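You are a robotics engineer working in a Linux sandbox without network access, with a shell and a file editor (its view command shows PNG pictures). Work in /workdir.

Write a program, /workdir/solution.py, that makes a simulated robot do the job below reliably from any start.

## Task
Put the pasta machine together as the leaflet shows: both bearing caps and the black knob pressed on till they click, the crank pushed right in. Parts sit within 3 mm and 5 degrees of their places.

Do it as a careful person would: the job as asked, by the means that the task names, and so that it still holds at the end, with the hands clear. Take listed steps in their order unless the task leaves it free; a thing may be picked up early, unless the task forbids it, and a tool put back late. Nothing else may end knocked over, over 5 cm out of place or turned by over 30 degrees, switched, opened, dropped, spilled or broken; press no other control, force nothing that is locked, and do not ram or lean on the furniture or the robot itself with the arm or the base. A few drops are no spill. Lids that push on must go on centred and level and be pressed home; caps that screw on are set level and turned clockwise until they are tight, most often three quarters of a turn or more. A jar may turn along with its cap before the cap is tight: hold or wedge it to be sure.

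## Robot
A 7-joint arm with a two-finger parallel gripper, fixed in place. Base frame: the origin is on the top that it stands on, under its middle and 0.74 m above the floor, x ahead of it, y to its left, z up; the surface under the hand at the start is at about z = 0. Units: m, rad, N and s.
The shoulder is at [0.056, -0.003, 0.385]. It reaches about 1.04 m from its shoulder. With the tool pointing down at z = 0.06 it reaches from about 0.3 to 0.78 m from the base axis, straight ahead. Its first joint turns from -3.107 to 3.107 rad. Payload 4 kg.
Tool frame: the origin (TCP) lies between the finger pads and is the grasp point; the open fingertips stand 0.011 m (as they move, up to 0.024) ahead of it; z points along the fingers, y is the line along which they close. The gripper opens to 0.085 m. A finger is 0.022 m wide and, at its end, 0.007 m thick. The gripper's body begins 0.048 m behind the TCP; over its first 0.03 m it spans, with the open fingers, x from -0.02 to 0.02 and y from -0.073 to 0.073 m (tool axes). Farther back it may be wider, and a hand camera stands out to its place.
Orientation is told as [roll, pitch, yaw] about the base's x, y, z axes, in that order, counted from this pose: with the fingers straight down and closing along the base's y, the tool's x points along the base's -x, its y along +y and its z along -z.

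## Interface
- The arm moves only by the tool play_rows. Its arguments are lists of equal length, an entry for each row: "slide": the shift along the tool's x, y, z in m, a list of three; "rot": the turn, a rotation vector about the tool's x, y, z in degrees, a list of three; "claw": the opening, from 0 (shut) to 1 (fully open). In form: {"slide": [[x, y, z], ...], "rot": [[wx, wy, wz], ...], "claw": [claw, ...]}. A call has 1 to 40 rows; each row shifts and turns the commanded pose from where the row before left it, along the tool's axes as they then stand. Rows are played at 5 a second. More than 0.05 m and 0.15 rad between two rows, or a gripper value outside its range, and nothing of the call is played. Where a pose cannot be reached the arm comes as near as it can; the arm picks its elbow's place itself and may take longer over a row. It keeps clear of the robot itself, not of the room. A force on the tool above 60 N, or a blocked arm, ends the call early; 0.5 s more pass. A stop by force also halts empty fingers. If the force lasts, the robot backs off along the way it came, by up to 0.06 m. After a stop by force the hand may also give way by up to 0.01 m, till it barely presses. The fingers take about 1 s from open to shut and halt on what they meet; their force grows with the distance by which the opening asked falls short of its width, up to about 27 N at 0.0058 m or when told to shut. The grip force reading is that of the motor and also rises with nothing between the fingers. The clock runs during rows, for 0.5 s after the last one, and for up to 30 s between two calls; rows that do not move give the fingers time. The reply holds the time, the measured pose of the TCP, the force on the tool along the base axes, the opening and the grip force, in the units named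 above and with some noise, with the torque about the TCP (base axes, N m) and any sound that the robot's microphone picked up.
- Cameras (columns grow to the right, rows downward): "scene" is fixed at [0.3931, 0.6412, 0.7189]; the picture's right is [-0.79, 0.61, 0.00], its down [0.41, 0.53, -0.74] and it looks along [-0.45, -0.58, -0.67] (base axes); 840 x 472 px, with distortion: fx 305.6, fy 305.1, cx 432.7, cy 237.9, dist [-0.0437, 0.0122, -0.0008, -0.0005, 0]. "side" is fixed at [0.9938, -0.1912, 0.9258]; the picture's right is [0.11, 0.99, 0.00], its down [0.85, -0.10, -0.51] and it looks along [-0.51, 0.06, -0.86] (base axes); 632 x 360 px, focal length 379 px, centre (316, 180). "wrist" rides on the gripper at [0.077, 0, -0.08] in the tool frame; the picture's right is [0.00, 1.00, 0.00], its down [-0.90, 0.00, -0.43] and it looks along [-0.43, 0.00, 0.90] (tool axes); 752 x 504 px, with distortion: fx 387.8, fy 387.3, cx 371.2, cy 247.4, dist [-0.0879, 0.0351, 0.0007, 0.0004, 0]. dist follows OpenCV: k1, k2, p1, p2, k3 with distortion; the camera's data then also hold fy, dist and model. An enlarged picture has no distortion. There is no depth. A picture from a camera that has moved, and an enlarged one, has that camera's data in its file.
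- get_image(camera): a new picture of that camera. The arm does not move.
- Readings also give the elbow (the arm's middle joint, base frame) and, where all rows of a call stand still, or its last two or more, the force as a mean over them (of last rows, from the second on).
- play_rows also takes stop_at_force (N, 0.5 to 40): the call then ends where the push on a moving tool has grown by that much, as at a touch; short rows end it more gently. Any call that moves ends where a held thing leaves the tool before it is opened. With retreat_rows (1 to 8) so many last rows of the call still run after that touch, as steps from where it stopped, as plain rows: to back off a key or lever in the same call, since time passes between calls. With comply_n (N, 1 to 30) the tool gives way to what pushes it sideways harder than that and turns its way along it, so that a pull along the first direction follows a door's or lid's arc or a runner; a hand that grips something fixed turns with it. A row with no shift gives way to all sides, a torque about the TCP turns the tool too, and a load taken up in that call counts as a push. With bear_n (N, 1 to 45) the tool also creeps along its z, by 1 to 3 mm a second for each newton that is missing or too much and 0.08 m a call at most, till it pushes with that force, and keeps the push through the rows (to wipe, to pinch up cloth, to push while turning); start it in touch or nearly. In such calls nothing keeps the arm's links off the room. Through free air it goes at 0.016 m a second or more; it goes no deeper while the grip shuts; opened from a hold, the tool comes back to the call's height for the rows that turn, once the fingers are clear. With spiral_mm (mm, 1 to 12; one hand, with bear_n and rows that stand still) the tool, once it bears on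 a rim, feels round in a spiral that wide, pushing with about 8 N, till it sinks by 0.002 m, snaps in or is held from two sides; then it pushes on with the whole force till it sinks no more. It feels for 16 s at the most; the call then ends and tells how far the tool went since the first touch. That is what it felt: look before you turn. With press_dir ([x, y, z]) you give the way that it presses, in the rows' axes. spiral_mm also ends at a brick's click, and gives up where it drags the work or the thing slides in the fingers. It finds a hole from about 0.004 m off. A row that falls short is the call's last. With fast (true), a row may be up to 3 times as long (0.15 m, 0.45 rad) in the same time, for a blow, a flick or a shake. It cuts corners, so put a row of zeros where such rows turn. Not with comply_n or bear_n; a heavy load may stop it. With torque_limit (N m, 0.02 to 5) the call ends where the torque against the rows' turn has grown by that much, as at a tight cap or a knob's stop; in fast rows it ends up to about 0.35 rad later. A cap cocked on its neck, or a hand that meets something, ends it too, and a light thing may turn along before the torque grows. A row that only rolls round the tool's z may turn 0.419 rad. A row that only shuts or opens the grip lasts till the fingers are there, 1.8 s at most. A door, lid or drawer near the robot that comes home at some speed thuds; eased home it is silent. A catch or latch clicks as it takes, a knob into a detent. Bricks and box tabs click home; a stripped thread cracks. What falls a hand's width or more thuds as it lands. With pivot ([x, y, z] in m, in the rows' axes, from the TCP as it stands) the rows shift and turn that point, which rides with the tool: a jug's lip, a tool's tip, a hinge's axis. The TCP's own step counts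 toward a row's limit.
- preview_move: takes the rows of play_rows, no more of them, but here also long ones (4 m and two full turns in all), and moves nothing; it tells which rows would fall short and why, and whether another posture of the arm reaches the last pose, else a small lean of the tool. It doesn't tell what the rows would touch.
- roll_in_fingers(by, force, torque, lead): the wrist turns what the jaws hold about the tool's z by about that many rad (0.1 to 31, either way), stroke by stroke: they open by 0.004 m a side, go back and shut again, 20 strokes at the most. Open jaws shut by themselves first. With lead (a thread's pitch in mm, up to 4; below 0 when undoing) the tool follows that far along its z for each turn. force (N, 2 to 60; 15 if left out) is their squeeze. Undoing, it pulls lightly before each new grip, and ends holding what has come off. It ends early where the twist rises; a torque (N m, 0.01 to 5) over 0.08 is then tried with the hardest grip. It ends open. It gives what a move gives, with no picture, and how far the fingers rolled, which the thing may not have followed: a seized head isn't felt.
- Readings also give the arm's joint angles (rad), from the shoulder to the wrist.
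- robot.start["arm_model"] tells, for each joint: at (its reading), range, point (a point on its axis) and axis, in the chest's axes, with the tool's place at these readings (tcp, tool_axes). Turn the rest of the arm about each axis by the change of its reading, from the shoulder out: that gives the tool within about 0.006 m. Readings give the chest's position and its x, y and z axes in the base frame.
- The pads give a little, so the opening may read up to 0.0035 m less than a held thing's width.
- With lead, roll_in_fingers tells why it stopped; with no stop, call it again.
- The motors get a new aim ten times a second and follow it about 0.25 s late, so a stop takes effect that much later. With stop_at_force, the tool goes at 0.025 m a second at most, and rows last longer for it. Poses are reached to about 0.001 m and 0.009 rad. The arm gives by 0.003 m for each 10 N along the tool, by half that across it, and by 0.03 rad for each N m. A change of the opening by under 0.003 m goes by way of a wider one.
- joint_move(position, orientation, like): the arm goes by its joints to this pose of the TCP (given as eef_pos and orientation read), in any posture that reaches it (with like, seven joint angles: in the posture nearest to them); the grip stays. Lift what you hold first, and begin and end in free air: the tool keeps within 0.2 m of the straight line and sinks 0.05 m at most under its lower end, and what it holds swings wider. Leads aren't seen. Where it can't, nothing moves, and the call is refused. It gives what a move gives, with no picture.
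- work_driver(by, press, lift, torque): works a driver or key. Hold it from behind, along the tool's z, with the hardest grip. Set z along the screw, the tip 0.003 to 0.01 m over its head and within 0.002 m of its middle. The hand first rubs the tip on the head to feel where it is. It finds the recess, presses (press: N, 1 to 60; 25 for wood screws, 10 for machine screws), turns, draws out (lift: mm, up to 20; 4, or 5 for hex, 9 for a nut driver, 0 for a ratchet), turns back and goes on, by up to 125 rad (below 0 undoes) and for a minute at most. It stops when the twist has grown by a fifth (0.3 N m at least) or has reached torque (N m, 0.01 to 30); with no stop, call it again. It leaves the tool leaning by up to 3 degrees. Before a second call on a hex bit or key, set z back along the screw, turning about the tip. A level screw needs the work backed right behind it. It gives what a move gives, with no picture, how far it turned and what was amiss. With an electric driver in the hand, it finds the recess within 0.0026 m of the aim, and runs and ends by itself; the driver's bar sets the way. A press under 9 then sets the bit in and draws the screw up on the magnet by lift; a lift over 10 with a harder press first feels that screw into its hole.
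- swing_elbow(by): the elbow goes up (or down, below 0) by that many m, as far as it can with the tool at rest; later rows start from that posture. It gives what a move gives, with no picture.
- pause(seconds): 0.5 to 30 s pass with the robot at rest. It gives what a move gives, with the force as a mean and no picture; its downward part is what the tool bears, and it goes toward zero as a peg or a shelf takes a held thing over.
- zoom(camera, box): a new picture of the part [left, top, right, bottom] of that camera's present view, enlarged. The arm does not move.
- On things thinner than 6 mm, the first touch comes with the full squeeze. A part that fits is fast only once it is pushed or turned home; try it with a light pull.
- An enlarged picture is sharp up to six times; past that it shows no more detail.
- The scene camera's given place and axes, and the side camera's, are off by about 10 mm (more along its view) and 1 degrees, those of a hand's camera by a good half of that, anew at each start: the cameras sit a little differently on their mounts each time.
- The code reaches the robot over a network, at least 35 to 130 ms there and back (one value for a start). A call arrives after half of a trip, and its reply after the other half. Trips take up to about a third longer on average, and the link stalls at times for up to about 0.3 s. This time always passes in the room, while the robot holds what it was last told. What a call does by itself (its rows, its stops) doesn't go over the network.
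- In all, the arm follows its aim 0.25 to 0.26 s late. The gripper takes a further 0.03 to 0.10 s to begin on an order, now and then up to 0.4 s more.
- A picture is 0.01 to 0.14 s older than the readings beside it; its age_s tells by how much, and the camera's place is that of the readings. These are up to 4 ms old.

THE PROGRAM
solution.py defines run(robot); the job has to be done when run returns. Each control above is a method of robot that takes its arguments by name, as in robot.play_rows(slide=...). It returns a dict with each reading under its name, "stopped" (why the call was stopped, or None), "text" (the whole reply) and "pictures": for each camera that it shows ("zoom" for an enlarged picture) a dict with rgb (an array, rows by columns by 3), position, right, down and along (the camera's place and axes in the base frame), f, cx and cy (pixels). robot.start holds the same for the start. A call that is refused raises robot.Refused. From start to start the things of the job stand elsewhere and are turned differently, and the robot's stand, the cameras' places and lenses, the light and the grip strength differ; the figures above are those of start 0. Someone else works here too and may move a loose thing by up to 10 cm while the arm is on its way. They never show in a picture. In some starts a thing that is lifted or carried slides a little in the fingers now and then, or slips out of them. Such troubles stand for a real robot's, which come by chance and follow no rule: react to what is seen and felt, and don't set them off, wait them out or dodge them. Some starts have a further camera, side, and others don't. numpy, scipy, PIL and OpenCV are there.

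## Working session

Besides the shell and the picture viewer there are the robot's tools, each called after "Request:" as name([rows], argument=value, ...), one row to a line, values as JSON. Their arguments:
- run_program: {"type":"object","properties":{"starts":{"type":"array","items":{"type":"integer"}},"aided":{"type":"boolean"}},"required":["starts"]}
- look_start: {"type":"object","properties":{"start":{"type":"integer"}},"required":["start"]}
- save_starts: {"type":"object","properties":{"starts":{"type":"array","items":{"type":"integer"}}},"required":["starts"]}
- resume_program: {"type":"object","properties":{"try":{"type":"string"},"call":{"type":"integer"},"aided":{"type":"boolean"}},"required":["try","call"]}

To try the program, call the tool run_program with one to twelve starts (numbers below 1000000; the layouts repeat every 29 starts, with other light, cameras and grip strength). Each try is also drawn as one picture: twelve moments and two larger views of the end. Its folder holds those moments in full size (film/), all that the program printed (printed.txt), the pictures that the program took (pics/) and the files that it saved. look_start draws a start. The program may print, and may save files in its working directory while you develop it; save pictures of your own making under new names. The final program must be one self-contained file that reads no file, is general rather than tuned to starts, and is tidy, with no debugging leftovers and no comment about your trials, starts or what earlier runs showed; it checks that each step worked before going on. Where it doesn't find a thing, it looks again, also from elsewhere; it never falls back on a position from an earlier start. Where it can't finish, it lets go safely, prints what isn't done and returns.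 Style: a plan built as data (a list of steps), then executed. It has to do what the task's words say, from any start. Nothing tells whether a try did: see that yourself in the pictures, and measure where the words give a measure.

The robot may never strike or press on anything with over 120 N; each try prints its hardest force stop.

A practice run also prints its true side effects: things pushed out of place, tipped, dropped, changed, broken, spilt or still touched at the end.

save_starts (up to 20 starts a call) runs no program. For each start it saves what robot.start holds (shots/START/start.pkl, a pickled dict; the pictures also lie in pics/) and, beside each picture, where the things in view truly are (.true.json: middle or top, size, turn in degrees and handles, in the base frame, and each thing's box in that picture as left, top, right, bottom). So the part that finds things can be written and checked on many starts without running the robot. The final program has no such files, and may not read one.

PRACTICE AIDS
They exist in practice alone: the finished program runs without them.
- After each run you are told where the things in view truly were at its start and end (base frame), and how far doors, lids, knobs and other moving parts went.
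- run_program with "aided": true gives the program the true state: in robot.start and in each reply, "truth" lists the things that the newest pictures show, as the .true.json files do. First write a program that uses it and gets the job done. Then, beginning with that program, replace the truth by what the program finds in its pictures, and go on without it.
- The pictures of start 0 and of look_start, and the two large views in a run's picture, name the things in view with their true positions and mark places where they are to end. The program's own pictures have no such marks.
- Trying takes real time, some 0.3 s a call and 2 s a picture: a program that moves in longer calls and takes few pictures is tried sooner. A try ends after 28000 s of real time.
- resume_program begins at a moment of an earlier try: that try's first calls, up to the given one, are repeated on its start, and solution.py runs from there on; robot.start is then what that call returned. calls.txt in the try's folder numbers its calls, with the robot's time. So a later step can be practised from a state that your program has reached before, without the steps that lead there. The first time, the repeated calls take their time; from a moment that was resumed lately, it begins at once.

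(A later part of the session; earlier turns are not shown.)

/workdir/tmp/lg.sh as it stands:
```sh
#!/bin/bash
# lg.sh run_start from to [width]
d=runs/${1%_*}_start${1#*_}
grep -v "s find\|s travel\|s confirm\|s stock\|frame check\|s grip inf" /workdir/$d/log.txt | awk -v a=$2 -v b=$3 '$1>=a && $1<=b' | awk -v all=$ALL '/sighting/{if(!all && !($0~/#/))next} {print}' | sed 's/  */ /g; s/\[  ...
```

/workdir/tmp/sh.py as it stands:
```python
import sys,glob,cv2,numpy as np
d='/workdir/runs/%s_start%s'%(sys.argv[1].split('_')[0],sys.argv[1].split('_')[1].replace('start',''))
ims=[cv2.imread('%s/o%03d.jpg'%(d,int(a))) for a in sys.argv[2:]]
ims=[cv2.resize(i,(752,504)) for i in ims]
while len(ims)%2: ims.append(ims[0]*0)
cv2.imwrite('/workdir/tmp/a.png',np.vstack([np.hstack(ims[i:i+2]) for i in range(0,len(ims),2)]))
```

Request:
run_program(starts=[219,220,221,222,223,224,225,226,227,228,229,230])

```text
start 219: the program ran to its end; ended at 875 s after 602 calls; force stops 0; side effects: none; picture: runs/033_start219/film.png
truly, at the start (base frame, m): crumb tray middle [0.358, 0.126, 0.01], turned 152.0 degrees; scraper middle [0.736, -0.239, 0.012], turned 140.0 degrees; steel roller middle [0.661, -0.308, 0.02], turned 47.0 degrees; scraper middle [0.731, -0.296, 0.012], turned 133.0 degrees; steel roller middle [0.62, -0.352, 0.02], turned 47.0 degrees; hopper middle [0.556, -0.452, 0.023], turned 144.0 degrees; hopper lid middle [0.306, 0.03, 0.017], turned 128.0 degrees; noodle attachment middle [0.231, -0.006, 0.026], turned 137.0 degrees; crank middle [0.22, -0.205, 0.009], turned 134.0 degrees; bearing cap middle [0.588, -0.083, 0.021], turned -119.0 degrees; bearing cap middle [0.467, 0.035, 0.021], turned -114.0 degrees; gap knob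 middle [0.628, -0.152, 0.01], turned -26.0 degrees; pasta machine frame middle [0.455, -0.173, 0.058], turned 135.0 degrees
truly, at the end (base frame, m): crumb tray middle [0.435, -0.182, 0.02], turned -45.0 degrees; scraper middle [0.425, -0.19, 0.078], turned 135.0 degrees; steel roller middle [0.444, -0.171, 0.095], turned -135.0 degrees; scraper middle [0.444, -0.17, 0.078], turned 135.0 degrees; steel roller middle [0.425, -0.19, 0.095], turned 45.0 degrees; hopper middle [0.435, -0.18, 0.136], turned 135.0 degrees; hopper lid middle [0.436, -0.18, 0.169], turned 135.0 degrees; noodle attachment middle [0.485, -0.13, 0.066], turned 135.0 degrees; crank middle [0.329, -0.055, 0.056], turned 135.0 degrees; bearing cap middle [0.375, -0.121, 0.122], turned 135.0 degrees; bearing cap middle [0.494, -0.24, 0.122], turned 135.0 degrees; gap knob middle [0.523, -0.269, 0.105], turned -57.0 degrees; pasta machine frame middle [0.455, -0.173, 0.058], turned 135.0 degrees; roller rest middle [0.641, -0.33, 0.007], turned 137.0 degrees; leaflet middle [0.418, -0.571, 0.133], turned 142.0 degrees
371 TROUBLE lid onto the h - the fingers did not close on it
The pasta machine is put together.

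start 220: the program ran to its end; ended at 1366 s after 758 calls; force stops 0; side effects: none; picture: runs/033_start220/film.png
truly, at the start (base frame, m): crumb tray middle [0.367, 0.141, 0.01], turned 131.0 degrees; scraper middle [0.775, -0.27, 0.012], turned 121.0 degrees; steel roller middle [0.673, -0.332, 0.02], turned 57.0 degrees; scraper middle [0.716, -0.288, 0.012], turned 135.0 degrees; steel roller middle [0.641, -0.383, 0.02], turned 57.0 degrees; hopper middle [0.504, -0.467, 0.023], turned 141.0 degrees; hopper lid middle [0.317, 0.039, 0.017], turned 125.0 degrees; noodle attachment middle [0.226, -0.02, 0.026], turned 135.0 degrees; crank middle [0.187, -0.281, 0.009], turned 101.0 degrees; bearing cap middle [0.59, -0.095, 0.021], turned -114.0 degrees; bearing cap middle [0.461, -0.022, 0.021], turned -123.0 degrees; gap knob middle [0.68, -0.164, 0.01], turned -75.0 degrees
truly, at the end (base frame, m): crumb tray middle [0.434, -0.181, 0.02], turned 135.0 degrees; scraper middle [0.445, -0.171, 0.078], turned -45.0 degrees; steel roller middle [0.444, -0.171, 0.095], turned -135.0 degrees; scraper middle [0.425, -0.19, 0.078], turned -45.0 degrees; steel roller middle [0.425, -0.189, 0.095], turned 45.0 degrees; hopper middle [0.435, -0.18, 0.136], turned 135.0 degrees; hopper lid middle [0.435, -0.18, 0.169], turned -45.0 degrees; noodle attachment middle [0.486, -0.129, 0.066], turned 135.0 degrees; crank middle [0.329, -0.056, 0.056], turned 135.0 degrees; bearing cap middle [0.376, -0.121, 0.122], turned 135.0 degrees; bearing cap middle [0.494, -0.24, 0.122], turned 135.0 degrees; gap knob middle [0.523, -0.268, 0.105], turned -105.0 degrees; pasta machine frame middle [0.455, -0.172, 0.058], turned 135.0 degrees;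 roller rest middle [0.658, -0.357, 0.007], turned 147.0 degrees; leaflet middle [0.369, -0.581, 0.133], turned 137.0 degrees
90 TROUBLE rear scraper i - it slipped out of the fingers
430 TROUBLE right bearing  - it slipped out of the fingers
The pasta machine is put together.

start 221: the program ran to its end; ended at 754 s after 548 calls; force stops 0; side effects: none; picture: runs/033_start221/film.png
truly, at the start (base frame, m): crumb tray middle [0.343, 0.142, 0.01], turned 135.0 degrees; scraper middle [0.751, -0.237, 0.012], turned 139.0 degrees; steel roller middle [0.64, -0.334, 0.02], turned 46.0 degrees; scraper middle [0.719, -0.293, 0.012], turned 124.0 degrees; steel roller middle [0.598, -0.377, 0.02], turned 46.0 degrees; hopper middle [0.521, -0.454, 0.023], turned 124.0 degrees; hopper lid middle [0.321, 0.042, 0.017], turned 140.0 degrees; noodle attachment middle [0.219, 0.021, 0.026], turned 127.0 degrees; crank middle [0.158, -0.141, 0.009], turned 148.0 degrees; bearing cap middle [0.557, -0.119, 0.021], turned -127.0 degrees; bearing cap middle [0.514, -0.004, 0.021], turned -114.0 degrees; gap knob middle [0.634, -0.172, 0.01], turned -52.0 degrees; pasta machine frame middle [0.455, -0.173, 0.058], turned 135.0 degrees
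truly, at the end (base frame, m): crumb tray middle [0.435, -0.181, 0.02], turned -45.0 degrees; scraper middle [0.444, -0.17, 0.078], turned 135.0 degrees; steel roller middle [0.444, -0.171, 0.095], turned -135.0 degrees; scraper middle [0.426, -0.191, 0.078], turned 135.0 degrees; steel roller middle [0.425, -0.19, 0.095], turned 45.0 degrees; hopper middle [0.435, -0.18, 0.136], turned 135.0 degrees; hopper lid middle [0.435, -0.18, 0.169], turned -45.0 degrees; noodle attachment middle [0.485, -0.13, 0.066], turned 135.0 degrees; crank middle [0.329, -0.056, 0.056], turned 135.0 degrees; bearing cap middle [0.375, -0.121, 0.122], turned 135.0 degrees; bearing cap middle [0.494, -0.24, 0.122], turned 135.0 degrees; gap knob middle [0.523, -0.269, 0.105], turned -89.0 degrees; pasta machine frame middle [0.455, -0.173, 0.058], turned 135.0 degrees; roller rest middle [0.619, -0.356, 0.007], turned 136.0 degrees; leaflet middle [0.352, -0.548, 0.133], turned 130.0 degrees
The pasta machine is put together.

start 222: the program ran to its end; ended at 786 s after 558 calls; force stops 0; side effects: none; picture: runs/033_start222/film.png
truly, at the start (base frame, m): crumb tray middle [0.406, 0.065, 0.01], turned 136.0 degrees; scraper middle [0.765, -0.278, 0.012], turned 130.0 degrees; steel roller middle [0.677, -0.325, 0.02], turned 39.0 degrees; scraper middle [0.716, -0.288, 0.012], turned 135.0 degrees; steel roller middle [0.63, -0.363, 0.02], turned 39.0 degrees; hopper middle [0.564, -0.478, 0.023], turned 145.0 degrees; hopper lid middle [0.305, 0.023, 0.017], turned 138.0 degrees; noodle attachment middle [0.197, 0.013, 0.026], turned 129.0 degrees; crank middle [0.123, -0.224, 0.009], turned 119.0 degrees; bearing cap middle [0.522, -0.086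, 0.021], turned -136.0 degrees; bearing cap middle [0.539, -0.036, 0.021], turned -140.0 degrees; gap knob middle [0.648, -0.175, 0.01], turned -42.0 degrees
truly, at the end (base frame, m): crumb tray middle [0.436, -0.18, 0.02], turned -45.0 degrees; scraper middle [0.444, -0.17, 0.078], turned -45.0 degrees; steel roller middle [0.444, -0.17, 0.095], turned -135.0 degrees; scraper middle [0.425, -0.19, 0.078], turned 135.0 degrees; steel roller middle [0.425, -0.19, 0.095], turned 45.0 degrees; hopper middle [0.435, -0.18, 0.137], turned 135.0 degrees; hopper lid middle [0.436, -0.18, 0.169], turned 135.0 degrees; noodle attachment middle [0.486, -0.13, 0.066], turned 135.0 degrees; crank middle [0.33, -0.055, 0.056], turned 135.0 degrees; bearing cap middle [0.494, -0.239, 0.123], turned 135.0 degrees; bearing cap middle [0.376, -0.121, 0.122], turned 136.0 degrees; gap knob middle [0.523, -0.268, 0.105], turned -80.0 degrees; pasta machine frame middle [0.455, -0.172, 0.058], turned 135.0 degrees; roller rest middle [0.654, -0.344, 0.007], turned 129.0 degrees; leaflet middle [0.333, -0.57, 0.133], turned 134.0 degrees
The pasta machine is put together.

start 223: the program ran to its end; ended at 910 s after 615 calls; force stops 0; side effects: none; picture: runs/033_start223/film.png
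truly, at the start (base frame, m): crumb tray middle [0.364, 0.162, 0.01], turned 135.0 degrees; scraper middle [0.753, -0.265, 0.012], turned 138.0 degrees; steel roller middle [0.685, -0.357, 0.02], turned 59.0 degrees; scraper middle [0.718, -0.291, 0.012], turned 132.0 degrees; steel roller middle [0.655, -0.409, 0.02], turned 59.0 degrees; hopper middle [0.504, -0.415, 0.023], turned 126.0 degrees; hopper lid middle [0.314, 0.042, 0.017], turned 132.0 degrees; noodle attachment middle [0.201, 0.0, 0.026], turned 136.0 degrees; crank middle [0.19, -0.124, 0.009], turned 137.0 degrees; bearing cap middle [0.581, -0.081, 0.021], turned -102.0 degrees; bearing cap middle [0.506, -0.053, 0.021], turned -157.0 degrees; gap knob middle [0.64, -0.174, 0.01], turned -21.0 degrees; pasta machine frame middle [0.455, -0.172, 0.058], turned 135.0 degrees
truly, at the end (base frame, m): crumb tray middle [0.434, -0.18, 0.02], turned 135.0 degrees; scraper middle [0.445, -0.171, 0.078], turned 135.0 degrees; steel roller middle [0.424, -0.189, 0.095], turned 45.0 degrees; scraper middle [0.425, -0.19, 0.078], turned 135.0 degrees; steel roller middle [0.444, -0.17, 0.095], turned -135.0 degrees; hopper middle [0.435, -0.181, 0.136], turned 135.0 degrees; hopper lid middle [0.434, -0.18, 0.169], turned -45.0 degrees; noodle attachment middle [0.485, -0.129, 0.066], turned 135.0 degrees; crank middle [0.329, -0.056, 0.056], turned 135.0 degrees; bearing cap middle [0.376, -0.121, 0.122], turned 135.0 degrees; bearing cap middle [0.494, -0.24, 0.122], turned 135.0 degrees; gap knob middle [0.523, -0.269, 0.105], turned -59.0 degrees; pasta machine frame middle [0.455, -0.172, 0.058], turned 135.0 degrees; roller rest middle [0.67, -0.383, 0.007], turned 149.0 degrees; leaflet middle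 [0.421, -0.575, 0.133], turned 134.0 degrees
204 TROUBLE front roller i - it is not where it was
The pasta machine is put together.

start 224: the program ran to its end; ended at 778 s after 561 calls; force stops 0; side effects: none; picture: runs/033_start224/film.png
truly, at the start (base frame, m): crumb tray middle [0.329, 0.159, 0.01], turned 143.0 degrees; scraper middle [0.761, -0.234, 0.012], turned 144.0 degrees; steel roller middle [0.689, -0.386, 0.02], turned 42.0 degrees; scraper middle [0.709, -0.29, 0.012], turned 131.0 degrees; steel roller middle [0.645, -0.426, 0.02], turned 42.0 degrees; hopper middle [0.551, -0.434, 0.023], turned 134.0 degrees; hopper lid middle [0.292, 0.078, 0.017], turned 133.0 degrees; noodle attachment middle [0.222, -0.007, 0.026], turned 141.0 degrees; crank middle [0.138, -0.232, 0.009], turned 120.0 degrees; bearing cap middle [0.585, -0.106, 0.021], turned -108.0 degrees; bearing cap middle [0.431, 0.018, 0.021], turned -171.0 degrees; gap knob middle [0.635, -0.146, 0.01], turned -47.0 degrees; pasta machine frame middle [0.455, -0.173, 0.058], turned 135.0 degrees
truly, at the end (base frame, m): crumb tray middle [0.435, -0.181, 0.02], turned -45.0 degrees; scraper middle [0.444, -0.17, 0.078], turned 135.0 degrees; steel roller middle [0.445, -0.172, 0.095], turned -135.0 degrees; scraper middle [0.425, -0.19, 0.078], turned 135.0 degrees; steel roller middle [0.424, -0.19, 0.095], turned 45.0 degrees; hopper middle [0.435, -0.18, 0.136], turned 135.0 degrees; hopper lid middle [0.434, -0.179, 0.169], turned -45.0 degrees; noodle attachment middle [0.485, -0.129, 0.066], turned 135.0 degrees; crank middle [0.329, -0.056, 0.056], turned 135.0 degrees; bearing cap middle [0.375, -0.121, 0.122], turned 135.0 degrees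; bearing cap middle [0.494, -0.24, 0.122], turned 136.0 degrees; gap knob middle [0.523, -0.269, 0.105], turned -78.0 degrees; pasta machine frame middle [0.455, -0.173, 0.058], turned 135.0 degrees; roller rest middle [0.666, -0.406, 0.007], turned 131.0 degrees; leaflet middle [0.405, -0.588, 0.133], turned 130.0 degrees
The pasta machine is put together.

start 225: the program ran to its end; ended at 899 s after 654 calls; force stops 0; side effects: none; picture: runs/033_start225/film.png
truly, at the start (base frame, m): crumb tray middle [0.331, 0.144, 0.01], turned 135.0 degrees; scraper middle [0.782, -0.302, 0.012], turned 135.0 degrees; steel roller middle [0.691, -0.344, 0.02], turned 42.0 degrees; scraper middle [0.726, -0.299, 0.012], turned 136.0 degrees; steel roller middle [0.647, -0.384, 0.02], turned 42.0 degrees; hopper middle [0.565, -0.459, 0.023], turned 119.0 degrees; hopper lid middle [0.317, 0.053, 0.017], turned 135.0 degrees; noodle attachment middle [0.224, 0.005, 0.026], turned 141.0 degrees; crank middle [0.123, -0.186, 0.009], turned 160.0 degrees; bearing cap middle [0.566, -0.098, 0.021], turned -117.0 degrees; bearing cap middle [0.503, -0.046, 0.021], turned -141.0 degrees; gap knob middle [0.65, -0.186, 0.01], turned -18.0 degrees; pasta machine frame middle [0.455, -0.172, 0.058], turned 135.0 degrees
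truly, at the end (base frame, m): crumb tray middle [0.435, -0.181, 0.02], turned -45.0 degrees; scraper middle [0.445, -0.171, 0.078], turned -45.0 degrees; steel roller middle [0.445, -0.172, 0.095], turned -135.0 degrees; scraper middle [0.425, -0.19, 0.078], turned 135.0 degrees; steel roller middle [0.426, -0.19, 0.095], turned 45.0 degrees; hopper middle [0.435, -0.18, 0.136], turned 135.0 degrees; hopper lid middle [0.435, -0.179, 0.169], turned -45.0 degrees; noodle attachment middle [0.485, -0.129, 0.066], turned 135.0 degrees; crank middle [0.329, -0.056, 0.056], turned 135.0 degrees; bearing cap middle [0.375, -0.121, 0.122], turned 135.0 degrees; bearing cap middle [0.494, -0.24, 0.122], turned 135.0 degrees; gap knob middle [0.523, -0.268, 0.105], turned -39.0 degrees; pasta machine frame middle [0.455, -0.172, 0.058], turned 135.0 degrees; roller rest middle [0.668, -0.364, 0.007], turned 132.0 degrees; leaflet middle [0.4, -0.568, 0.133], turned 128.0 degrees
526 TROUBLE crank right in - it does not go in
The pasta machine is put together.

start 226: the program ran to its end; ended at 755 s after 543 calls; force stops 0; side effects: none; picture: runs/033_start226/film.png
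truly, at the start (base frame, m): crumb tray middle [0.364, 0.118, 0.01], turned 143.0 degrees; scraper middle [0.751, -0.241, 0.012], turned 121.0 degrees; steel roller middle [0.665, -0.343, 0.02], turned 22.0 degrees; scraper middle [0.716, -0.288, 0.012], turned 135.0 degrees; steel roller middle [0.609, -0.366, 0.02], turned 22.0 degrees; hopper middle [0.562, -0.473, 0.023], turned 139.0 degrees; hopper lid middle [0.324, 0.034, 0.017], turned 131.0 degrees; noodle attachment middle [0.206, 0.027, 0.026], turned 125.0 degrees; crank middle [0.167, -0.266, 0.009], turned 132.0 degrees; bearing cap middle [0.568, -0.051, 0.021], turned -117.0 degrees; bearing cap middle [0.501, -0.018, 0.021], turned -136.0 degrees; gap knob middle [0.629, -0.114, 0.01], turned -61.0 degrees; pasta machine frame middle [0.455, -0.173, 0.058], turned 135.0 degrees
truly, at the end (base frame, m): crumb tray middle [0.436, -0.181, 0.02], turned -45.0 degrees; scraper middle [0.444, -0.171, 0.078], turned 135.0 degrees; steel roller middle [0.445, -0.172, 0.095], turned -135.0 degrees; scraper middle [0.425, -0.191, 0.078], turned 135.0 degrees; steel roller middle [0.425, -0.19, 0.095], turned 45.0 degrees; hopper middle [0.435, -0.181, 0.136], turned 135.0 degrees; hopper lid middle [0.435, -0.18, 0.169], turned -45.0 degrees; noodle attachment middle [0.486, -0.13, 0.066], turned 135.0 degrees; crank middle [0.329, -0.056, 0.056], turned 135.0 degrees; bearing cap middle [0.376, -0.121, 0.122], turned 135.0 degrees; bearing cap middle [0.494, -0.24, 0.122], turned 135.0 degrees; gap knob middle [0.523, -0.269, 0.105], turned -85.0 degrees; pasta machine frame middle [0.455, -0.173, 0.058], turned 135.0 degrees; roller rest middle [0.637, -0.354, 0.007], turned 112.0 degrees; leaflet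 middle [0.368, -0.529, 0.133], turned 143.0 degrees
The pasta machine is put together.

start 227: the program ran to its end; ended at 901 s after 613 calls; force stops 0; side effects: none; picture: runs/033_start227/film.png
truly, at the start (base frame, m): crumb tray middle [0.374, 0.122, 0.01], turned 140.0 degrees; scraper middle [0.759, -0.249, 0.012], turned 146.0 degrees; steel roller middle [0.678, -0.37, 0.02], turned 56.0 degrees; scraper middle [0.698, -0.279, 0.012], turned 129.0 degrees; steel roller middle [0.644, -0.419, 0.02], turned 56.0 degrees; hopper middle [0.547, -0.439, 0.023], turned 134.0 degrees; hopper lid middle [0.315, 0.045, 0.017], turned 146.0 degrees; noodle attachment middle [0.191, 0.03, 0.026], turned 133.0 degrees; crank middle [0.179, -0.116, 0.009], turned 130.0 degrees; bearing cap middle [0.562, -0.054, 0.021], turned -158.0 degrees; bearing cap middle [0.513, 0.018, 0.021], turned -123.0 degrees; gap knob middle [0.662, -0.165, 0.01], turned -43.0 degrees; pasta machine frame middle [0.455, -0.172, 0.058], turned 135.0 degrees; roller rest middle [0.661, -0.394, 0.007], turned 146.0 degrees; leaflet middle [0.45, -0.587, 0.133], turned 144.0 degrees
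truly, at the end (base frame, m): crumb tray middle [0.436, -0.18, 0.02], turned -45.0 degrees; scraper middle [0.445, -0.171, 0.078], turned 135.0 degrees; steel roller middle [0.444, -0.171, 0.095], turned -135.0 degrees; scraper middle [0.426, -0.19, 0.078], turned 135.0 degrees; steel roller middle [0.426, -0.191, 0.095], turned 45.0 degrees; hopper middle [0.436, -0.18, 0.137], turned 135.0 degrees; hopper lid middle [0.436, -0.181, 0.169], turned -45.0 degrees; noodle attachment middle [0.485, -0.129, 0.066], turned 135.0 degrees; crank middle [0.33, -0.055, 0.056], turned 135.0 degrees; bearing cap middle [0.376, -0.121, 0.122], turned 135.0 degrees; bearing cap middle [0.495, -0.24, 0.123], turned 135.0 degrees; gap knob middle [0.523, -0.268, 0.105], turned -66.0 degrees; pasta machine frame middle [0.455, -0.172, 0.058], turned 135.0 degrees; roller rest middle [0.661, -0.394, 0.007], turned 146.0 degrees; leaflet middle [0.45, -0.587, 0.133], turned 144.0 degrees
47 TROUBLE crumb tray bet - it slipped out of the fingers
The pasta machine is put together.

start 228: the program ran to its end; ended at 1004 s after 674 calls; force stops 0; side effects: none; picture: runs/033_start228/film.png
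truly, at the start (base frame, m): crumb tray middle [0.355, 0.138, 0.01], turned 135.0 degrees; scraper middle [0.757, -0.218, 0.012], turned 135.0 degrees; steel roller middle [0.664, -0.357, 0.02], turned 51.0 degrees; scraper middle [0.692, -0.286, 0.012], turned 144.0 degrees; steel roller middle [0.627, -0.404, 0.02], turned 51.0 degrees; hopper middle [0.574, -0.475, 0.023], turned 131.0 degrees; hopper lid middle [0.29, 0.082, 0.017], turned 135.0 degrees; noodle attachment middle [0.231, -0.013, 0.026], turned 134.0 degrees; crank middle [0.22, -0.196, 0.009], turned 154.0 degrees; bearing cap middle [0.594, -0.088, 0.021], turned -133.0 degrees; bearing cap middle [0.475, -0.014, 0.021], turned -132.0 degrees; gap knob middle [0.623, -0.16, 0.01], turned -44.0 degrees; leaflet middle [0.42, -0.581, 0.133], turned 145.0 degrees; pasta machine frame middle [0.455, -0.172, 0.058], turned 135.0 degrees; roller rest middle [0.646, -0.38, 0.007], turned 141.0 degrees
truly, at the end (base frame, m): crumb tray middle [0.436, -0.18, 0.02], turned -45.0 degrees; scraper middle [0.444, -0.17, 0.078], turned 135.0 degrees; steel roller middle [0.444, -0.17, 0.095], turned -135.0 degrees; scraper middle [0.425, -0.19, 0.078], turned 135.0 degrees; steel roller middle [0.426, -0.191, 0.095], turned 45.0 degrees; hopper middle [0.435, -0.18, 0.137], turned 135.0 degrees; hopper lid middle [0.436, -0.18, 0.169], turned 135.0 degrees; noodle attachment middle [0.486, -0.13, 0.066], turned 135.0 degrees; crank middle [0.329, -0.056, 0.056], turned 135.0 degrees; bearing cap middle [0.376, -0.121, 0.122], turned 136.0 degrees; bearing cap middle [0.494, -0.24, 0.123], turned 135.0 degrees; gap knob middle [0.523, -0.269, 0.105], turned -75.0 degrees; pasta machine frame middle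 [0.455, -0.172, 0.058], turned 135.0 degrees; roller rest middle [0.644, -0.381, 0.007], turned 141.0 degrees; leaflet middle [0.42, -0.581, 0.133], turned 145.0 degrees
117 TROUBLE rear scraper i - it does not go in
445 TROUBLE lid onto the h - it is not where it was
The pasta machine is put together.

start 229: the program ran to its end; ended at 901 s after 595 calls; force stops 0; side effects: none; picture: runs/033_start229/film.png
truly, at the start (base frame, m): crumb tray middle [0.416, 0.075, 0.01], turned 127.0 degrees; scraper middle [0.787, -0.269, 0.012], turned 139.0 degrees; steel roller middle [0.709, -0.361, 0.02], turned 45.0 degrees; scraper middle [0.722, -0.284, 0.012], turned 140.0 degrees; steel roller middle [0.667, -0.403, 0.02], turned 45.0 degrees; hopper middle [0.542, -0.502, 0.023], turned 135.0 degrees; hopper lid middle [0.309, 0.046, 0.017], turned 147.0 degrees; noodle attachment middle [0.209, 0.0, 0.026], turned 140.0 degrees; crank middle [0.221, -0.195, 0.009], turned 117.0 degrees; bearing cap middle [0.607, -0.082, 0.021], turned -144.0 degrees; bearing cap middle [0.507, -0.072, 0.021], turned -138.0 degrees; gap knob middle [0.599, -0.281, 0.01], turned -79.0 degrees; pasta machine frame middle [0.455, -0.172, 0.058], turned 135.0 degrees
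truly, at the end (base frame, m): crumb tray middle [0.435, -0.18, 0.02], turned 135.0 degrees; scraper middle [0.445, -0.171, 0.078], turned -45.0 degrees; steel roller middle [0.444, -0.171, 0.095], turned -135.0 degrees; scraper middle [0.425, -0.19, 0.078], turned 135.0 degrees; steel roller middle [0.425, -0.19, 0.095], turned 45.0 degrees; hopper middle [0.435, -0.18, 0.137], turned 135.0 degrees; hopper lid middle [0.434, -0.18, 0.169], turned -45.0 degrees; noodle attachment middle [0.486, -0.13, 0.066], turned 135.0 degrees; crank middle [0.329, -0.055, 0.056], turned 135.0 degrees; bearing cap middle [0.376, -0.121, 0.122], turned 135.0 degrees; bearing cap middle [0.495, -0.24, 0.123], turned 135.0 degrees; gap knob middle [0.523, -0.268, 0.105], turned -107.0 degrees; pasta machine frame middle [0.455, -0.172, 0.058], turned 135.0 degrees; roller rest middle [0.688, -0.382, 0.007], turned 135.0 degrees; leaflet middle [0.356, -0.536, 0.133], turned 133.0 degrees
55 TROUBLE crumb tray bet - it is not where it was
The pasta machine is put together.

start 230: the program ran to its end; ended at 1077 s after 691 calls; force stops 0; side effects: none; picture: runs/033_start230/film.png
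truly, at the start (base frame, m): crumb tray middle [0.408, 0.073, 0.01], turned 146.0 degrees; scraper middle [0.762, -0.235, 0.012], turned 135.0 degrees; steel roller middle [0.689, -0.368, 0.02], turned 44.0 degrees; scraper middle [0.726, -0.268, 0.012], turned 145.0 degrees; steel roller middle [0.646, -0.41, 0.02], turned 44.0 degrees; hopper middle [0.518, -0.42, 0.023], turned 136.0 degrees; hopper lid middle [0.297, 0.049, 0.017], turned 129.0 degrees; noodle attachment middle [0.205, 0.01, 0.026], turned 137.0 degrees; crank middle [0.171, -0.169, 0.009], turned 158.0 degrees; bearing cap middle [0.548, -0.1, 0.021], turned -137.0 degrees; bearing cap middle [0.532, -0.024, 0.021], turned -139.0 degrees; gap knob middle [0.607, -0.141, 0.01], turned -55.0 degrees
truly, at the end (base frame, m): crumb tray middle [0.435, -0.181, 0.02], turned -45.0 degrees; scraper middle [0.445, -0.171, 0.078], turned -45.0 degrees; steel roller middle [0.445, -0.17, 0.095], turned -135.0 degrees; scraper middle [0.425, -0.19, 0.078], turned 135.0 degrees; steel roller middle [0.425, -0.19, 0.095], turned 45.0 degrees; hopper middle [0.435, -0.18, 0.137], turned 135.0 degrees; hopper lid middle [0.435, -0.18, 0.169], turned -45.0 degrees; noodle attachment middle [0.486, -0.13, 0.066], turned 135.0 degrees; crank middle [0.329, -0.056, 0.056], turned 135.0 degrees; bearing cap middle [0.376, -0.121, 0.122], turned 135.0 degrees; bearing cap middle [0.495, -0.24, 0.123], turned 135.0 degrees; gap knob middle [0.523, -0.269, 0.105], turned -111.0 degrees; pasta machine frame middle [0.455, -0.172, 0.058], turned 135.0 degrees; roller rest middle [0.666, -0.389, 0.007], turned 134.0 degrees; leaflet middle [0.388, -0.51, 0.133], turned 134.0 degrees
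134 TROUBLE front scraper  - it slipped out of the fingers
511 TROUBLE noodle attachm - it is not to be seen at its place
The pasta machine is put together.
```

```bash
cd /workdir; tmp/lg.sh 033_219 358 412 170 | grep -v "local\|entered"; echo; tmp/lg.sh 033_225 462 535 175 | grep -v "local"
```

```text
 359 516s look hopper lid<[305.92 31.2 0.08] [0. 0.01 128.18]> #75 0.90 [[-0.47 0.11 0.08] [-0.01 -0. 0.01]]
 365 522s look hopper lid<[306. 31. 0.07] [-0.01 -0.04 128.14]> #76 0.92 [[0.09 -0.21 -0.01] [0.04 0.02 -0.04]]
 369 527s closed 0.00 16.50 [0.5, 0.1, -0.5] [[-0.23 0.09 0.42] [0.15 -0.05 -0.35]] [-0.09 0.89 -0.16 2.45 -0.4 -0.15 2.63]
 371 530s TROUBLE the fingers did not close on it 
 397 578s sighting hopper lid<[264.1 89.27 0.33] [0.21 0.06 128.61]> 350.66 0.88 5.19 #77 #78
 412 624s sighting hopper lid<[264.18 88.89 0.02] [-0.09 -0.1 128.61]> 573.68 0.81 -0.14 #79 #80
 412 624s grip 8.28 16.02 <[-8.25 -0. 39.29] [180. 30. 180.]> [-0.13 0.98 0. 2.29 -0.97 0.44 0.22] [-0.54 0.88 0. 1.35 -0.12 1.42 -0.19]

 465 673s look crank<[193.69 -173.21 5.17] [-2.37 -4.81 159.52]> #98 0.81 [[0.03 0.48 0.07] [-0.02 0.01 -0.11]]
 469 678s closed 10.00 25.90 [0.6, -0.5, -0.1] [[0.18 0.06 -0.33] [0.14 0.13 0.02]] [-0.8 0.94 0.09 2.43 0.43 0.02 0.07]
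 471 679s held crank<[194.71 -173.1 15.67] [-2.43 -4.72 159.86]> #99 0.44 [[0.62 0.31 0.08] [-0.03 0.07 -0.34]] 10.00 [0.1, 0.1, 0.7]
 476 686s held crank<[344.99 -71.63 95.24] [0.35 -0.13 134.8]> #100 0.39 [[-0.41 -0.04 -0.15] [-0.2 -0.05 0.22]] 10.00 [0.7, -1.0, -1.0]
 478 687s held crank<[352.44 -79.15 94.95] [0.4 -0.15 134.67]> #101 0.40 [[-0.24 -0.1 -0.08] [-0.04 -0.02 0.14]] 10.00 [0.5, 0.7, -1.7]
 485 694s held crank<[355.14 -82.2 95.32] [-0.4 -0.43 134.94]> #102 0.28 [[-0.01 0.04 -0.02] [0.02 0.01 -0.01]] 9.40 [-0.3, 0.8, -0.5]
 485 694s entered 18 [[18.58 0.18 0.19] [-0.4 -0.43 -0.08]] stopped in row 6: TOUCH
 487 695s held crank<[352.3 -79.15 95.58] [0.14 0.39 134.88]> #103 0.35 [[-0.01 0.03 -0.03] [-0.01 0.02 0.03]] 9.40 [0.7, -0.1, -1.0]
 492 699s held crank<[354.83 -83.11 94.03] [0. -0.58 135.11]> #104 0.32 [[0.14 0.07 0.] [-0. 0.01 -0.14]] 9.40 [-1.5, 0.1, -1.0]
 492 699s entered 18 [[18.3 1.11 -1.06] [0.01 -0.58 -0.04]] stopped in row 5: TOUCH
 494 700s held crank<[353.58 -78.86 95.12] [-0.02 0.64 134.98]> #105 0.32 [[0.05 0.13 -0.01] [0.04 0.02 -0.01]] 9.40 [0.2, 0.3, -0.5]
 501 706s held crank<[355.14 -82.54 94.47] [0.3 -0.82 135.13]> #106 0.29 [[-0.05 -0.01 -0.04] [-0.05 -0. 0.01]] 9.40 [-4.0, 5.0, 0.3]
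 501 706s entered 18 [[18.31 0.47 -0.69] [0.24 -0.81 0.11]] 
 503 708s held crank<[353.79 -78.76 94.73] [-0.02 -0.11 135.47]> #107 0.31 [[-0.02 -0.12 -0.01] [0.05 0.02 0.02]] 9.40 [-0.1, 0.9, -0.2]
 507 711s held crank<[356.65 -80.49 94.21] [0.15 -0.52 134.86]> #108 0.27 [[-0.03 -0.02 -0.02] [-0.01 0.01 0.02]] 9.40 [-4.5, 3.6, 0.2]
 507 711s entered 18 [[18.7 -2.05 -0.93] [0.12 -0.52 -0.14]] 
 509 713s held crank<[352.9 -77.58 95.21] [-0.06 -0. 134.84]> #109 0.32 [[-0.05 0.01 -0.04] [-0.02 0.01 0.06]] 9.40 [1.1, -0.5, -0.5]
 516 719s held crank<[355.19 -82.45 94.7] [0.17 -0.37 135.38]> #110 0.33 [[0.08 0.01 0.05] [0.14 0.04 0.02]] 9.40 [-2.5, 3.0, -0.7]
 516 719s entered 18 [[18.45 0.33 -0.37] [0.29 -0.41 0.41]] 
 518 720s held crank<[352.22 -78.86 93.9] [0.1 0.24 135.3]> #111 0.35 [[0.01 0.01 -0.] [0.04 0.03 0.03]] 9.40 [-0.3, 0.3, -0.9]
 525 726s held crank<[355.84 -82.24 94.04] [0.14 -0.09 135.49]> #112 0.28 [[0.21 -0.14 0.04] [0.08 0.04 -0.15]] 9.90 [-0.8, 0.0, 0.2]
 525 726s entered 18 [[18.27 -0.01 -1.02] [0.24 -0.12 0.34]] stopped in row 5: TOUCH
 526 728s TROUBLE it does not go in 
 526 728s grip 1.49 6.56 <[35. -0. 19.01] [180. 0. 180.]> [-0.79 0.97 0. 1.76 -0.17 0.47 -0.36] [-0.24 0.6 0. 2.37 0. 0.18 -0.54]
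 531 741s held crank<[407.43 -340.29 26.44] [-2.07 -4.95 105.2]> #113 0.26 [[-0.08 -0.01 -0.05] [-0.01 0. 0.01]] 9.90 [0.1, -0.7, 0.7]
 533 745s aside True <[407.16 -341.01 5.27] [-2.4 -4.8 105.21]> <[406.88 -340.37 5.07] [-2.09 -4.95 105.09]> 
 534 746s open 20.70 [-0.7, 0.7, -0.2] 
```

```bash
cd /workdir; tmp/lg.sh 033_228 78 125 175 | grep -v "local"; echo; tmp/lg.sh 033_230 478 575 185 | grep -v "local"
```

```text
 78 154s seated crumb tray<[436.07 -179.24 11.49] [-0.96 -0.41 134.82]> #10 #11 0.71 [[-0.56 -1.45 1.21] [-0.96 -0.39 -0.22]]
 78 154s STEP rear scraper into its slots
 78 154s grip 1.06 6.50 <[-3.22 -0. 26.37] [180. -5. 180.]> [-0.41 1.29 0. 0.85 0.02 0.92 -0.22] [-0.46 0.74 0. 2.06 0.11 0.26 -0.43]
 82 161s look scraper<[691.8 -285.74 0.11] [0. -0.02 144.27]> #12 0.59 [[-0.2 -2.12 0.11] [0.01 0.02 -0.24]]
 89 167s look scraper<[691.94 -285.8 0.32] [0.01 -0.03 144.18]> #13 0.58 [[0.15 -0.06 0.2] [0. 0.01 -0.08]]
 93 172s closed 16.10 42.40 [0.0, 0.1, 0.1] [[0.19 0.09 0.5] [0.25 -0.27 -0.15]] [-0.42 1.29 0.02 0.84 -0. 0.93 -0.2]
 95 173s held scraper<[692.25 -287.01 11.57] [0.22 0.18 144.25]> #14 0.53 [[-0.11 -0.14 -0.08] [-0.13 0.09 -0.2]] 16.10 [-0.7, 0.5, -0.1]
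 100 182s held scraper<[424.57 -186.97 128.56] [-0.15 -0.11 134.91]> #15 0.54 [[-0.13 0.09 -0.08] [0.14 0.06 0.03]] 16.10 [0.5, 0.6, -0.2]
 102 183s held scraper<[425.13 -189.05 118.76] [-0.24 -0.09 134.87]> #16 0.53 [[-0.11 0.1 -0.11] [0.1 0.02 -0.07]] 16.10 [-0.3, -0.3, 0.0]
 109 189s held scraper<[424.68 -188.49 111.9] [-0.38 -1.07 134.89]> #17 0.55 [[0.15 -0.13 0.05] [0.13 -0.23 0.05]] 16.10 [0.6, -0.6, 4.8]
 109 189s entered 49 [[1. -0.36 45.81] [-0.38 -1.05 -0.14]] 
 112 193s held scraper<[424.72 -189.58 79.66] [0.04 -0.06 135.24]> #18 0.43 [[0.19 0.37 0.09] [-0.16 -0.26 -0.32]] 16.10 [-0.8, 0.0, 0.8]
 112 193s down [[0.2 0.38 13.58] [0.04 -0.05 0.21]] stopped in row 4: TOUCH [-0.44 0.7 0.04 2.06 -0. 0.29 -0.32]
 114 195s held scraper<[424.59 -189.61 79.51] [0.51 -0.17 135.5]> #19 0.41 [[-0.06 -0.03 0.05] [-0.29 -0.1 -0.25]] 16.10 [-0.4, 0.8, -0.2]
 114 195s down [[0.27 0.5 13.43] [0.52 -0.15 0.47]] stopped in row 3: TOUCH [-0.43 0.7 0.04 2.06 -0. 0.3 -0.32]
 116 198s held scraper<[424.58 -189.13 78.42] [0.52 -0.08 135.25]> #20 0.45 [[-0.18 0.12 -0.03] [-0.3 -0.03 0.13]] 16.10 [0.1, -1.2, -0.3]
 116 198s down [[0.61 0.16 12.33] [0.52 -0.06 0.22]] stopped in row 11: TOUCH [-0.44 0.7 0.04 2.06 -0.01 0.29 -0.31]
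 117 201s TROUBLE it does not go in 
 117 201s grip 1.11 6.47 <[-5. -0. 25.5] [180. 0. 180.]> [-0.74 0.96 0. 1.8 -0. 0.38 -0.04] [-0.48 0.76 0. 1.97 -0. 0.41 -0.3]
 121 209s held scraper<[398.45 -306.11 20.18] [-0.32 -0.13 135.61]> #21 0.40 [[0.07 -0.13 0.15] [0.24 -0.18 -0.22]] 16.10 [0.1, -0.1, -0.4]
 123 213s aside True <[398.68 -306.28 0.36] [0. -0. 135.44]> <[399.14 -306.96 9.44] [-0.2 0.55 135.54]> stopped in row 6: TOUCH
 124 214s open 25.60 [-0.3, 0.4, -0.4] 

 478 742s look noodle attachment<[204.79 9.5 0.07] [0.01 -0.06 137.03]> #97 0.70 [[0.03 0.03 0.01] [0.02 0. -0.04]]
 483 748s closed 47.90 22.80 [0.1, 0.6, 3.8] [[-0.3 0.41 -0.51] [0.14 -0.03 0.29]] [-0.42 0.93 -0.1 2.46 -0.51 0.18 0.1]
 485 749s held noodle attachment<[204.48 8.23 8.83] [0.47 0.3 136.94]> #98 0.87 [[0.46 0.52 0.14] [-0.33 0.24 0.38]] 47.90 [-1.1, 0.5, -4.4]
 490 762s held noodle attachment<[479.27 -134.67 72.41] [19.17 -0.11 134.9]> #99 0.83 [[-0.01 0. -0.15] [-0.12 -0.05 0.03]] 47.90 [0.7, -0.2, -5.8]
 492 764s held noodle attachment<[478.71 -135.79 63.21] [18.88 -0.15 135.]> #100 0.84 [[-0.08 0.02 0.08] [0.21 -0.06 -0.24]] 47.90 [-0.1, -0.4, -5.1]
 499 769s held noodle attachment<[480.07 -134.52 56.19] [18.7 -0.08 135.06]> #101 0.85 [[-0.02 0.12 0.01] [0.08 -0.01 -0.03]] 47.90 [0.9, -0.7, -4.7]
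 499 769s entered 6 [[0.3 -0.3 3.03] [-0.31 -0.07 0.04]] 
 501 771s held noodle attachment<[479.63 -135.36 54.3] [18.83 0.01 135.17]> #102 0.87 [[0.1 -0. 0.11] [0.12 0.09 -0.09]] 47.90 [-2.2, -0.2, -2.0]
 501 771s down [[0.02 -0.06 0.95] [-0.18 0.06 0.12]] stopped in row 5: TOUCH [-0.25 1.1 0.03 1.18 0.01 1.4 -0.6]
 502 772s open 53.70 [-0.9, 0.3, 0.4] 
 511 785s seated noodle attachment<[491.43 -123.76 41.07] [-3.36 0.55 135.25]> #103 #104 0.54 [[-0.14 -8.13 1.13] [-3.37 0.55 0.23]]
 511 785s TROUBLE it is not to be seen at its place 
 537 833s sighting noodle attachment<[479. -134.93 54.64] [18.84 -0.12 134.98]> 525.68 0.57 -2.39 #105 #106
 555 892s sighting noodle attachment<[479.24 -135.13 54.76] [19.14 -0.07 135.03]> 578.32 0.51 -2.13 #107 #108
 555 892s grip 1.78 5.93 <[1.5 -0. 54.12] [180. -5. 180.]> [-0.06 0.85 0. 1.73 0.45 0.78 -1.06] [-0.07 0.85 0. 1.73 0.45 0.77 -1.06]
 557 922s look noodle attachment<[479.12 -135.36 54.9] [19.12 -0.09 134.97]> #109 0.84 [[-0.12 -0.25 0.14] [0.02 0. -0.05]]
 561 925s look noodle attachment<[479.31 -135.2 54.9] [19.11 -0.1 135.04]> #110 0.75 [[0.19 0.16 0.] [0.01 0.01 0.07]]
 564 930s closed 48.20 22.30 [2.3, 2.4, -0.7] [[-0.08 -0.5 0.08] [-0. -0.04 -0.16]] [-0.04 0.85 0.04 1.73 0.4 0.76 -1.01]
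 565 932s draw out [0. 0. 1.] 45 False [0.3, 0.4, -6.1] 7.14
 566 932s held noodle attachment<[478.77 -135.93 99.67] [19.37 0.01 135.09]> #111 0.76 [[-0.05 0.01 0.21] [-0.14 0.1 0.02]] 48.20 [0.3, 0.4, -6.1]
 570 936s held noodle attachment<[479.93 -135.9 73.91] [19.16 0.2 135.11]> #112 0.78 [[0.16 -0.07 0.19] [-0.07 0.17 -0.07]] 48.20 [0.0, -0.1, -5.3]
 572 938s held noodle attachment<[480.23 -135.65 63.79] [19.16 0.34 135.18]> #113 0.76 [[-0.01 -0.03 0.01] [-0.01 0.12 0.09]] 48.20 [0.5, 0.5, -5.9]
```

```bash
cd /workdir; python3 tmp/sh.py 033_225 99 104 >/dev/null; cp tmp/a.png tmp/b.png; python3 tmp/sh.py 033_228 14 18 >/dev/null; cp tmp/a.png tmp/c.png; python3 tmp/sh.py 033_230 103 104; python3 -c "
import cv2,numpy as np
cv2.imwrite('tmp/a.png',np.vstack([cv2.imread('tmp/%s.png'%n) for n in 'bca']))"; tmp/lg.sh 033_230 575 605 185 | grep -v "local"; tmp/lg.sh 033_225 535 600 175 | grep -v local | head -14
```

```text
 579 944s held noodle attachment<[479.46 -135.02 55.65] [19.15 -0.11 134.96]> #114 0.77 [[-0. 0.02 0.03] [-0.03 0.09 -0.04]] 48.20 [-0.7, 0.6, -4.5]
 579 944s entered 6 [[0.37 0.26 2.27] [0.14 -0.12 -0.04]] 
 581 945s held noodle attachment<[479.83 -135.95 54.55] [19.19 0.22 135.15]> #115 0.78 [[-0.11 -0.07 0.] [0.01 0.11 -0.04]] 48.20 [-0.6, -0.1, -3.6]
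 581 945s down [[-0.55 0.28 1.1] [0.18 0.25 0.03]] stopped in row 5: TOUCH [-0.06 0.85 0.02 1.72 0.42 0.77 -1.03]
 582 946s open 53.60 [-0.2, -0.6, 0.9] 
 589 956s seated noodle attachment<[485.3 -129.84 40.23] [-0.09 -0.06 135.01]> #116 #117 0.87 [[-0.1 0.5 0.28] [-0.1 -0.05 -0.03]]
 589 956s STEP crank right into its socket
 589 956s grip 2.65 6.33 <[33.27 -0. 19.79] [180. 5. 180.]> [-0.74 0.92 0. 2.44 -0.35 -0.05 0.7] [-0.29 0.62 0. 2.29 -0.13 0.32 -0.37]
 594 965s look crank<[242.57 -159.81 5.09] [-2.4 -4.8 157.61]> #118 0.78 [[0.83 -1.61 -0.01] [-0.01 -0. 0.35]]
 600 970s look crank<[242.74 -159.5 5.08] [-2.39 -4.8 157.58]> #119 0.69 [[0.17 0.34 -0.01] [-0.01 0. -0.03]]
 605 976s closed 10.10 23.00 [0.3, -0.1, 0.0] [[0.61 -0.19 0.98] [-0.39 -0.12 0.12]] [-0.71 0.92 0.04 2.44 0.13 -0.05 0.21]
 545 763s grip 1.49 6.56 <[35. -0. 19.01] [180. 0. 180.]> [-0.79 0.97 0. 1.76 -0.17 0.47 -0.36] [-0.24 0.6 0. 2.37 0. 0.18 -0.54]
 549 771s look crank<[406.68 -341.05 5.25] [-2.4 -4.79 104.9]> #114 0.71 [[-0.2 0.24 -0.03] [-0.01 -0. -0.31]]
 557 778s look crank<[406.39 -340.71 5.24] [-2.39 -4.79 104.6]> #115 0.72 [[-0.02 0.61 -0.01] [-0. 0.01 -0.3]]
 562 785s closed 9.80 26.00 [0.3, 0.1, -0.8] [[0.61 0.4 -0.19] [0.08 -0.02 0.09]] [-0.8 0.97 0. 1.76 -0.17 0.47 -0.36]
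 564 786s held crank<[407.08 -340.71 15.87] [-1.85 -3.87 104.1]> #116 0.85 [[0.85 0.35 -0.08] [-0.5 0.82 0.46]] 9.80 [0.0, -0.2, -0.6]
 569 796s held crank<[342.43 -74.42 93.74] [-0.05 -0.26 134.92]> #117 0.78 [[-0.16 0.1 -0.02] [-0.05 -0. 0.09]] 9.80 [0.7, -0.2, -0.8]
 571 798s held crank<[351.83 -80.29 94.53] [-0.08 -0.25 134.91]> #118 0.75 [[-0.03 -0.03 0.01] [0.03 0.01 0.01]] 9.80 [0.7, 0.0, -0.8]
 578 804s held crank<[358.81 -86.21 95.44] [-0.47 0.13 134.99]> #119 0.75 [[0.4 -0.11 0.22] [0.39 0.09 -0.09]] 9.80 [0.3, 1.6, 0.4]
 578 804s entered 18 [[13.16 0.47 0.33] [-0.49 0.13 -0.03]] 
 581 807s held crank<[369.5 -95.99 91.85] [-0.86 -0.87 135.58]> #120 0.77 [[-1.48 0.05 3.] [0.38 -0.77 -0.59]] 9.80 [1.0, 1.4, -2.8]
 581 807s down [[-1.32 -0.17 -3.26] [-0.86 -0.87 0.56]] [-0.29 0.6 -0.03 2.35 -0.01 0.2 -0.5]
 582 808s open 18.10 [-0.6, -0.1, -0.1] 
 590 818s seated crank<[367.02 -93.78 95.99] [-75.84 3.61 136.2]> #121 #122 0.88 [[-0.06 -0.88 0.02] [14.07 -1.23 -0.24]]
 599 833s regrip 9.80 [0.4, 1.1, 0.4] <[109.04 -13.7 96.04] [-89.98 3.74 0.74]>
```

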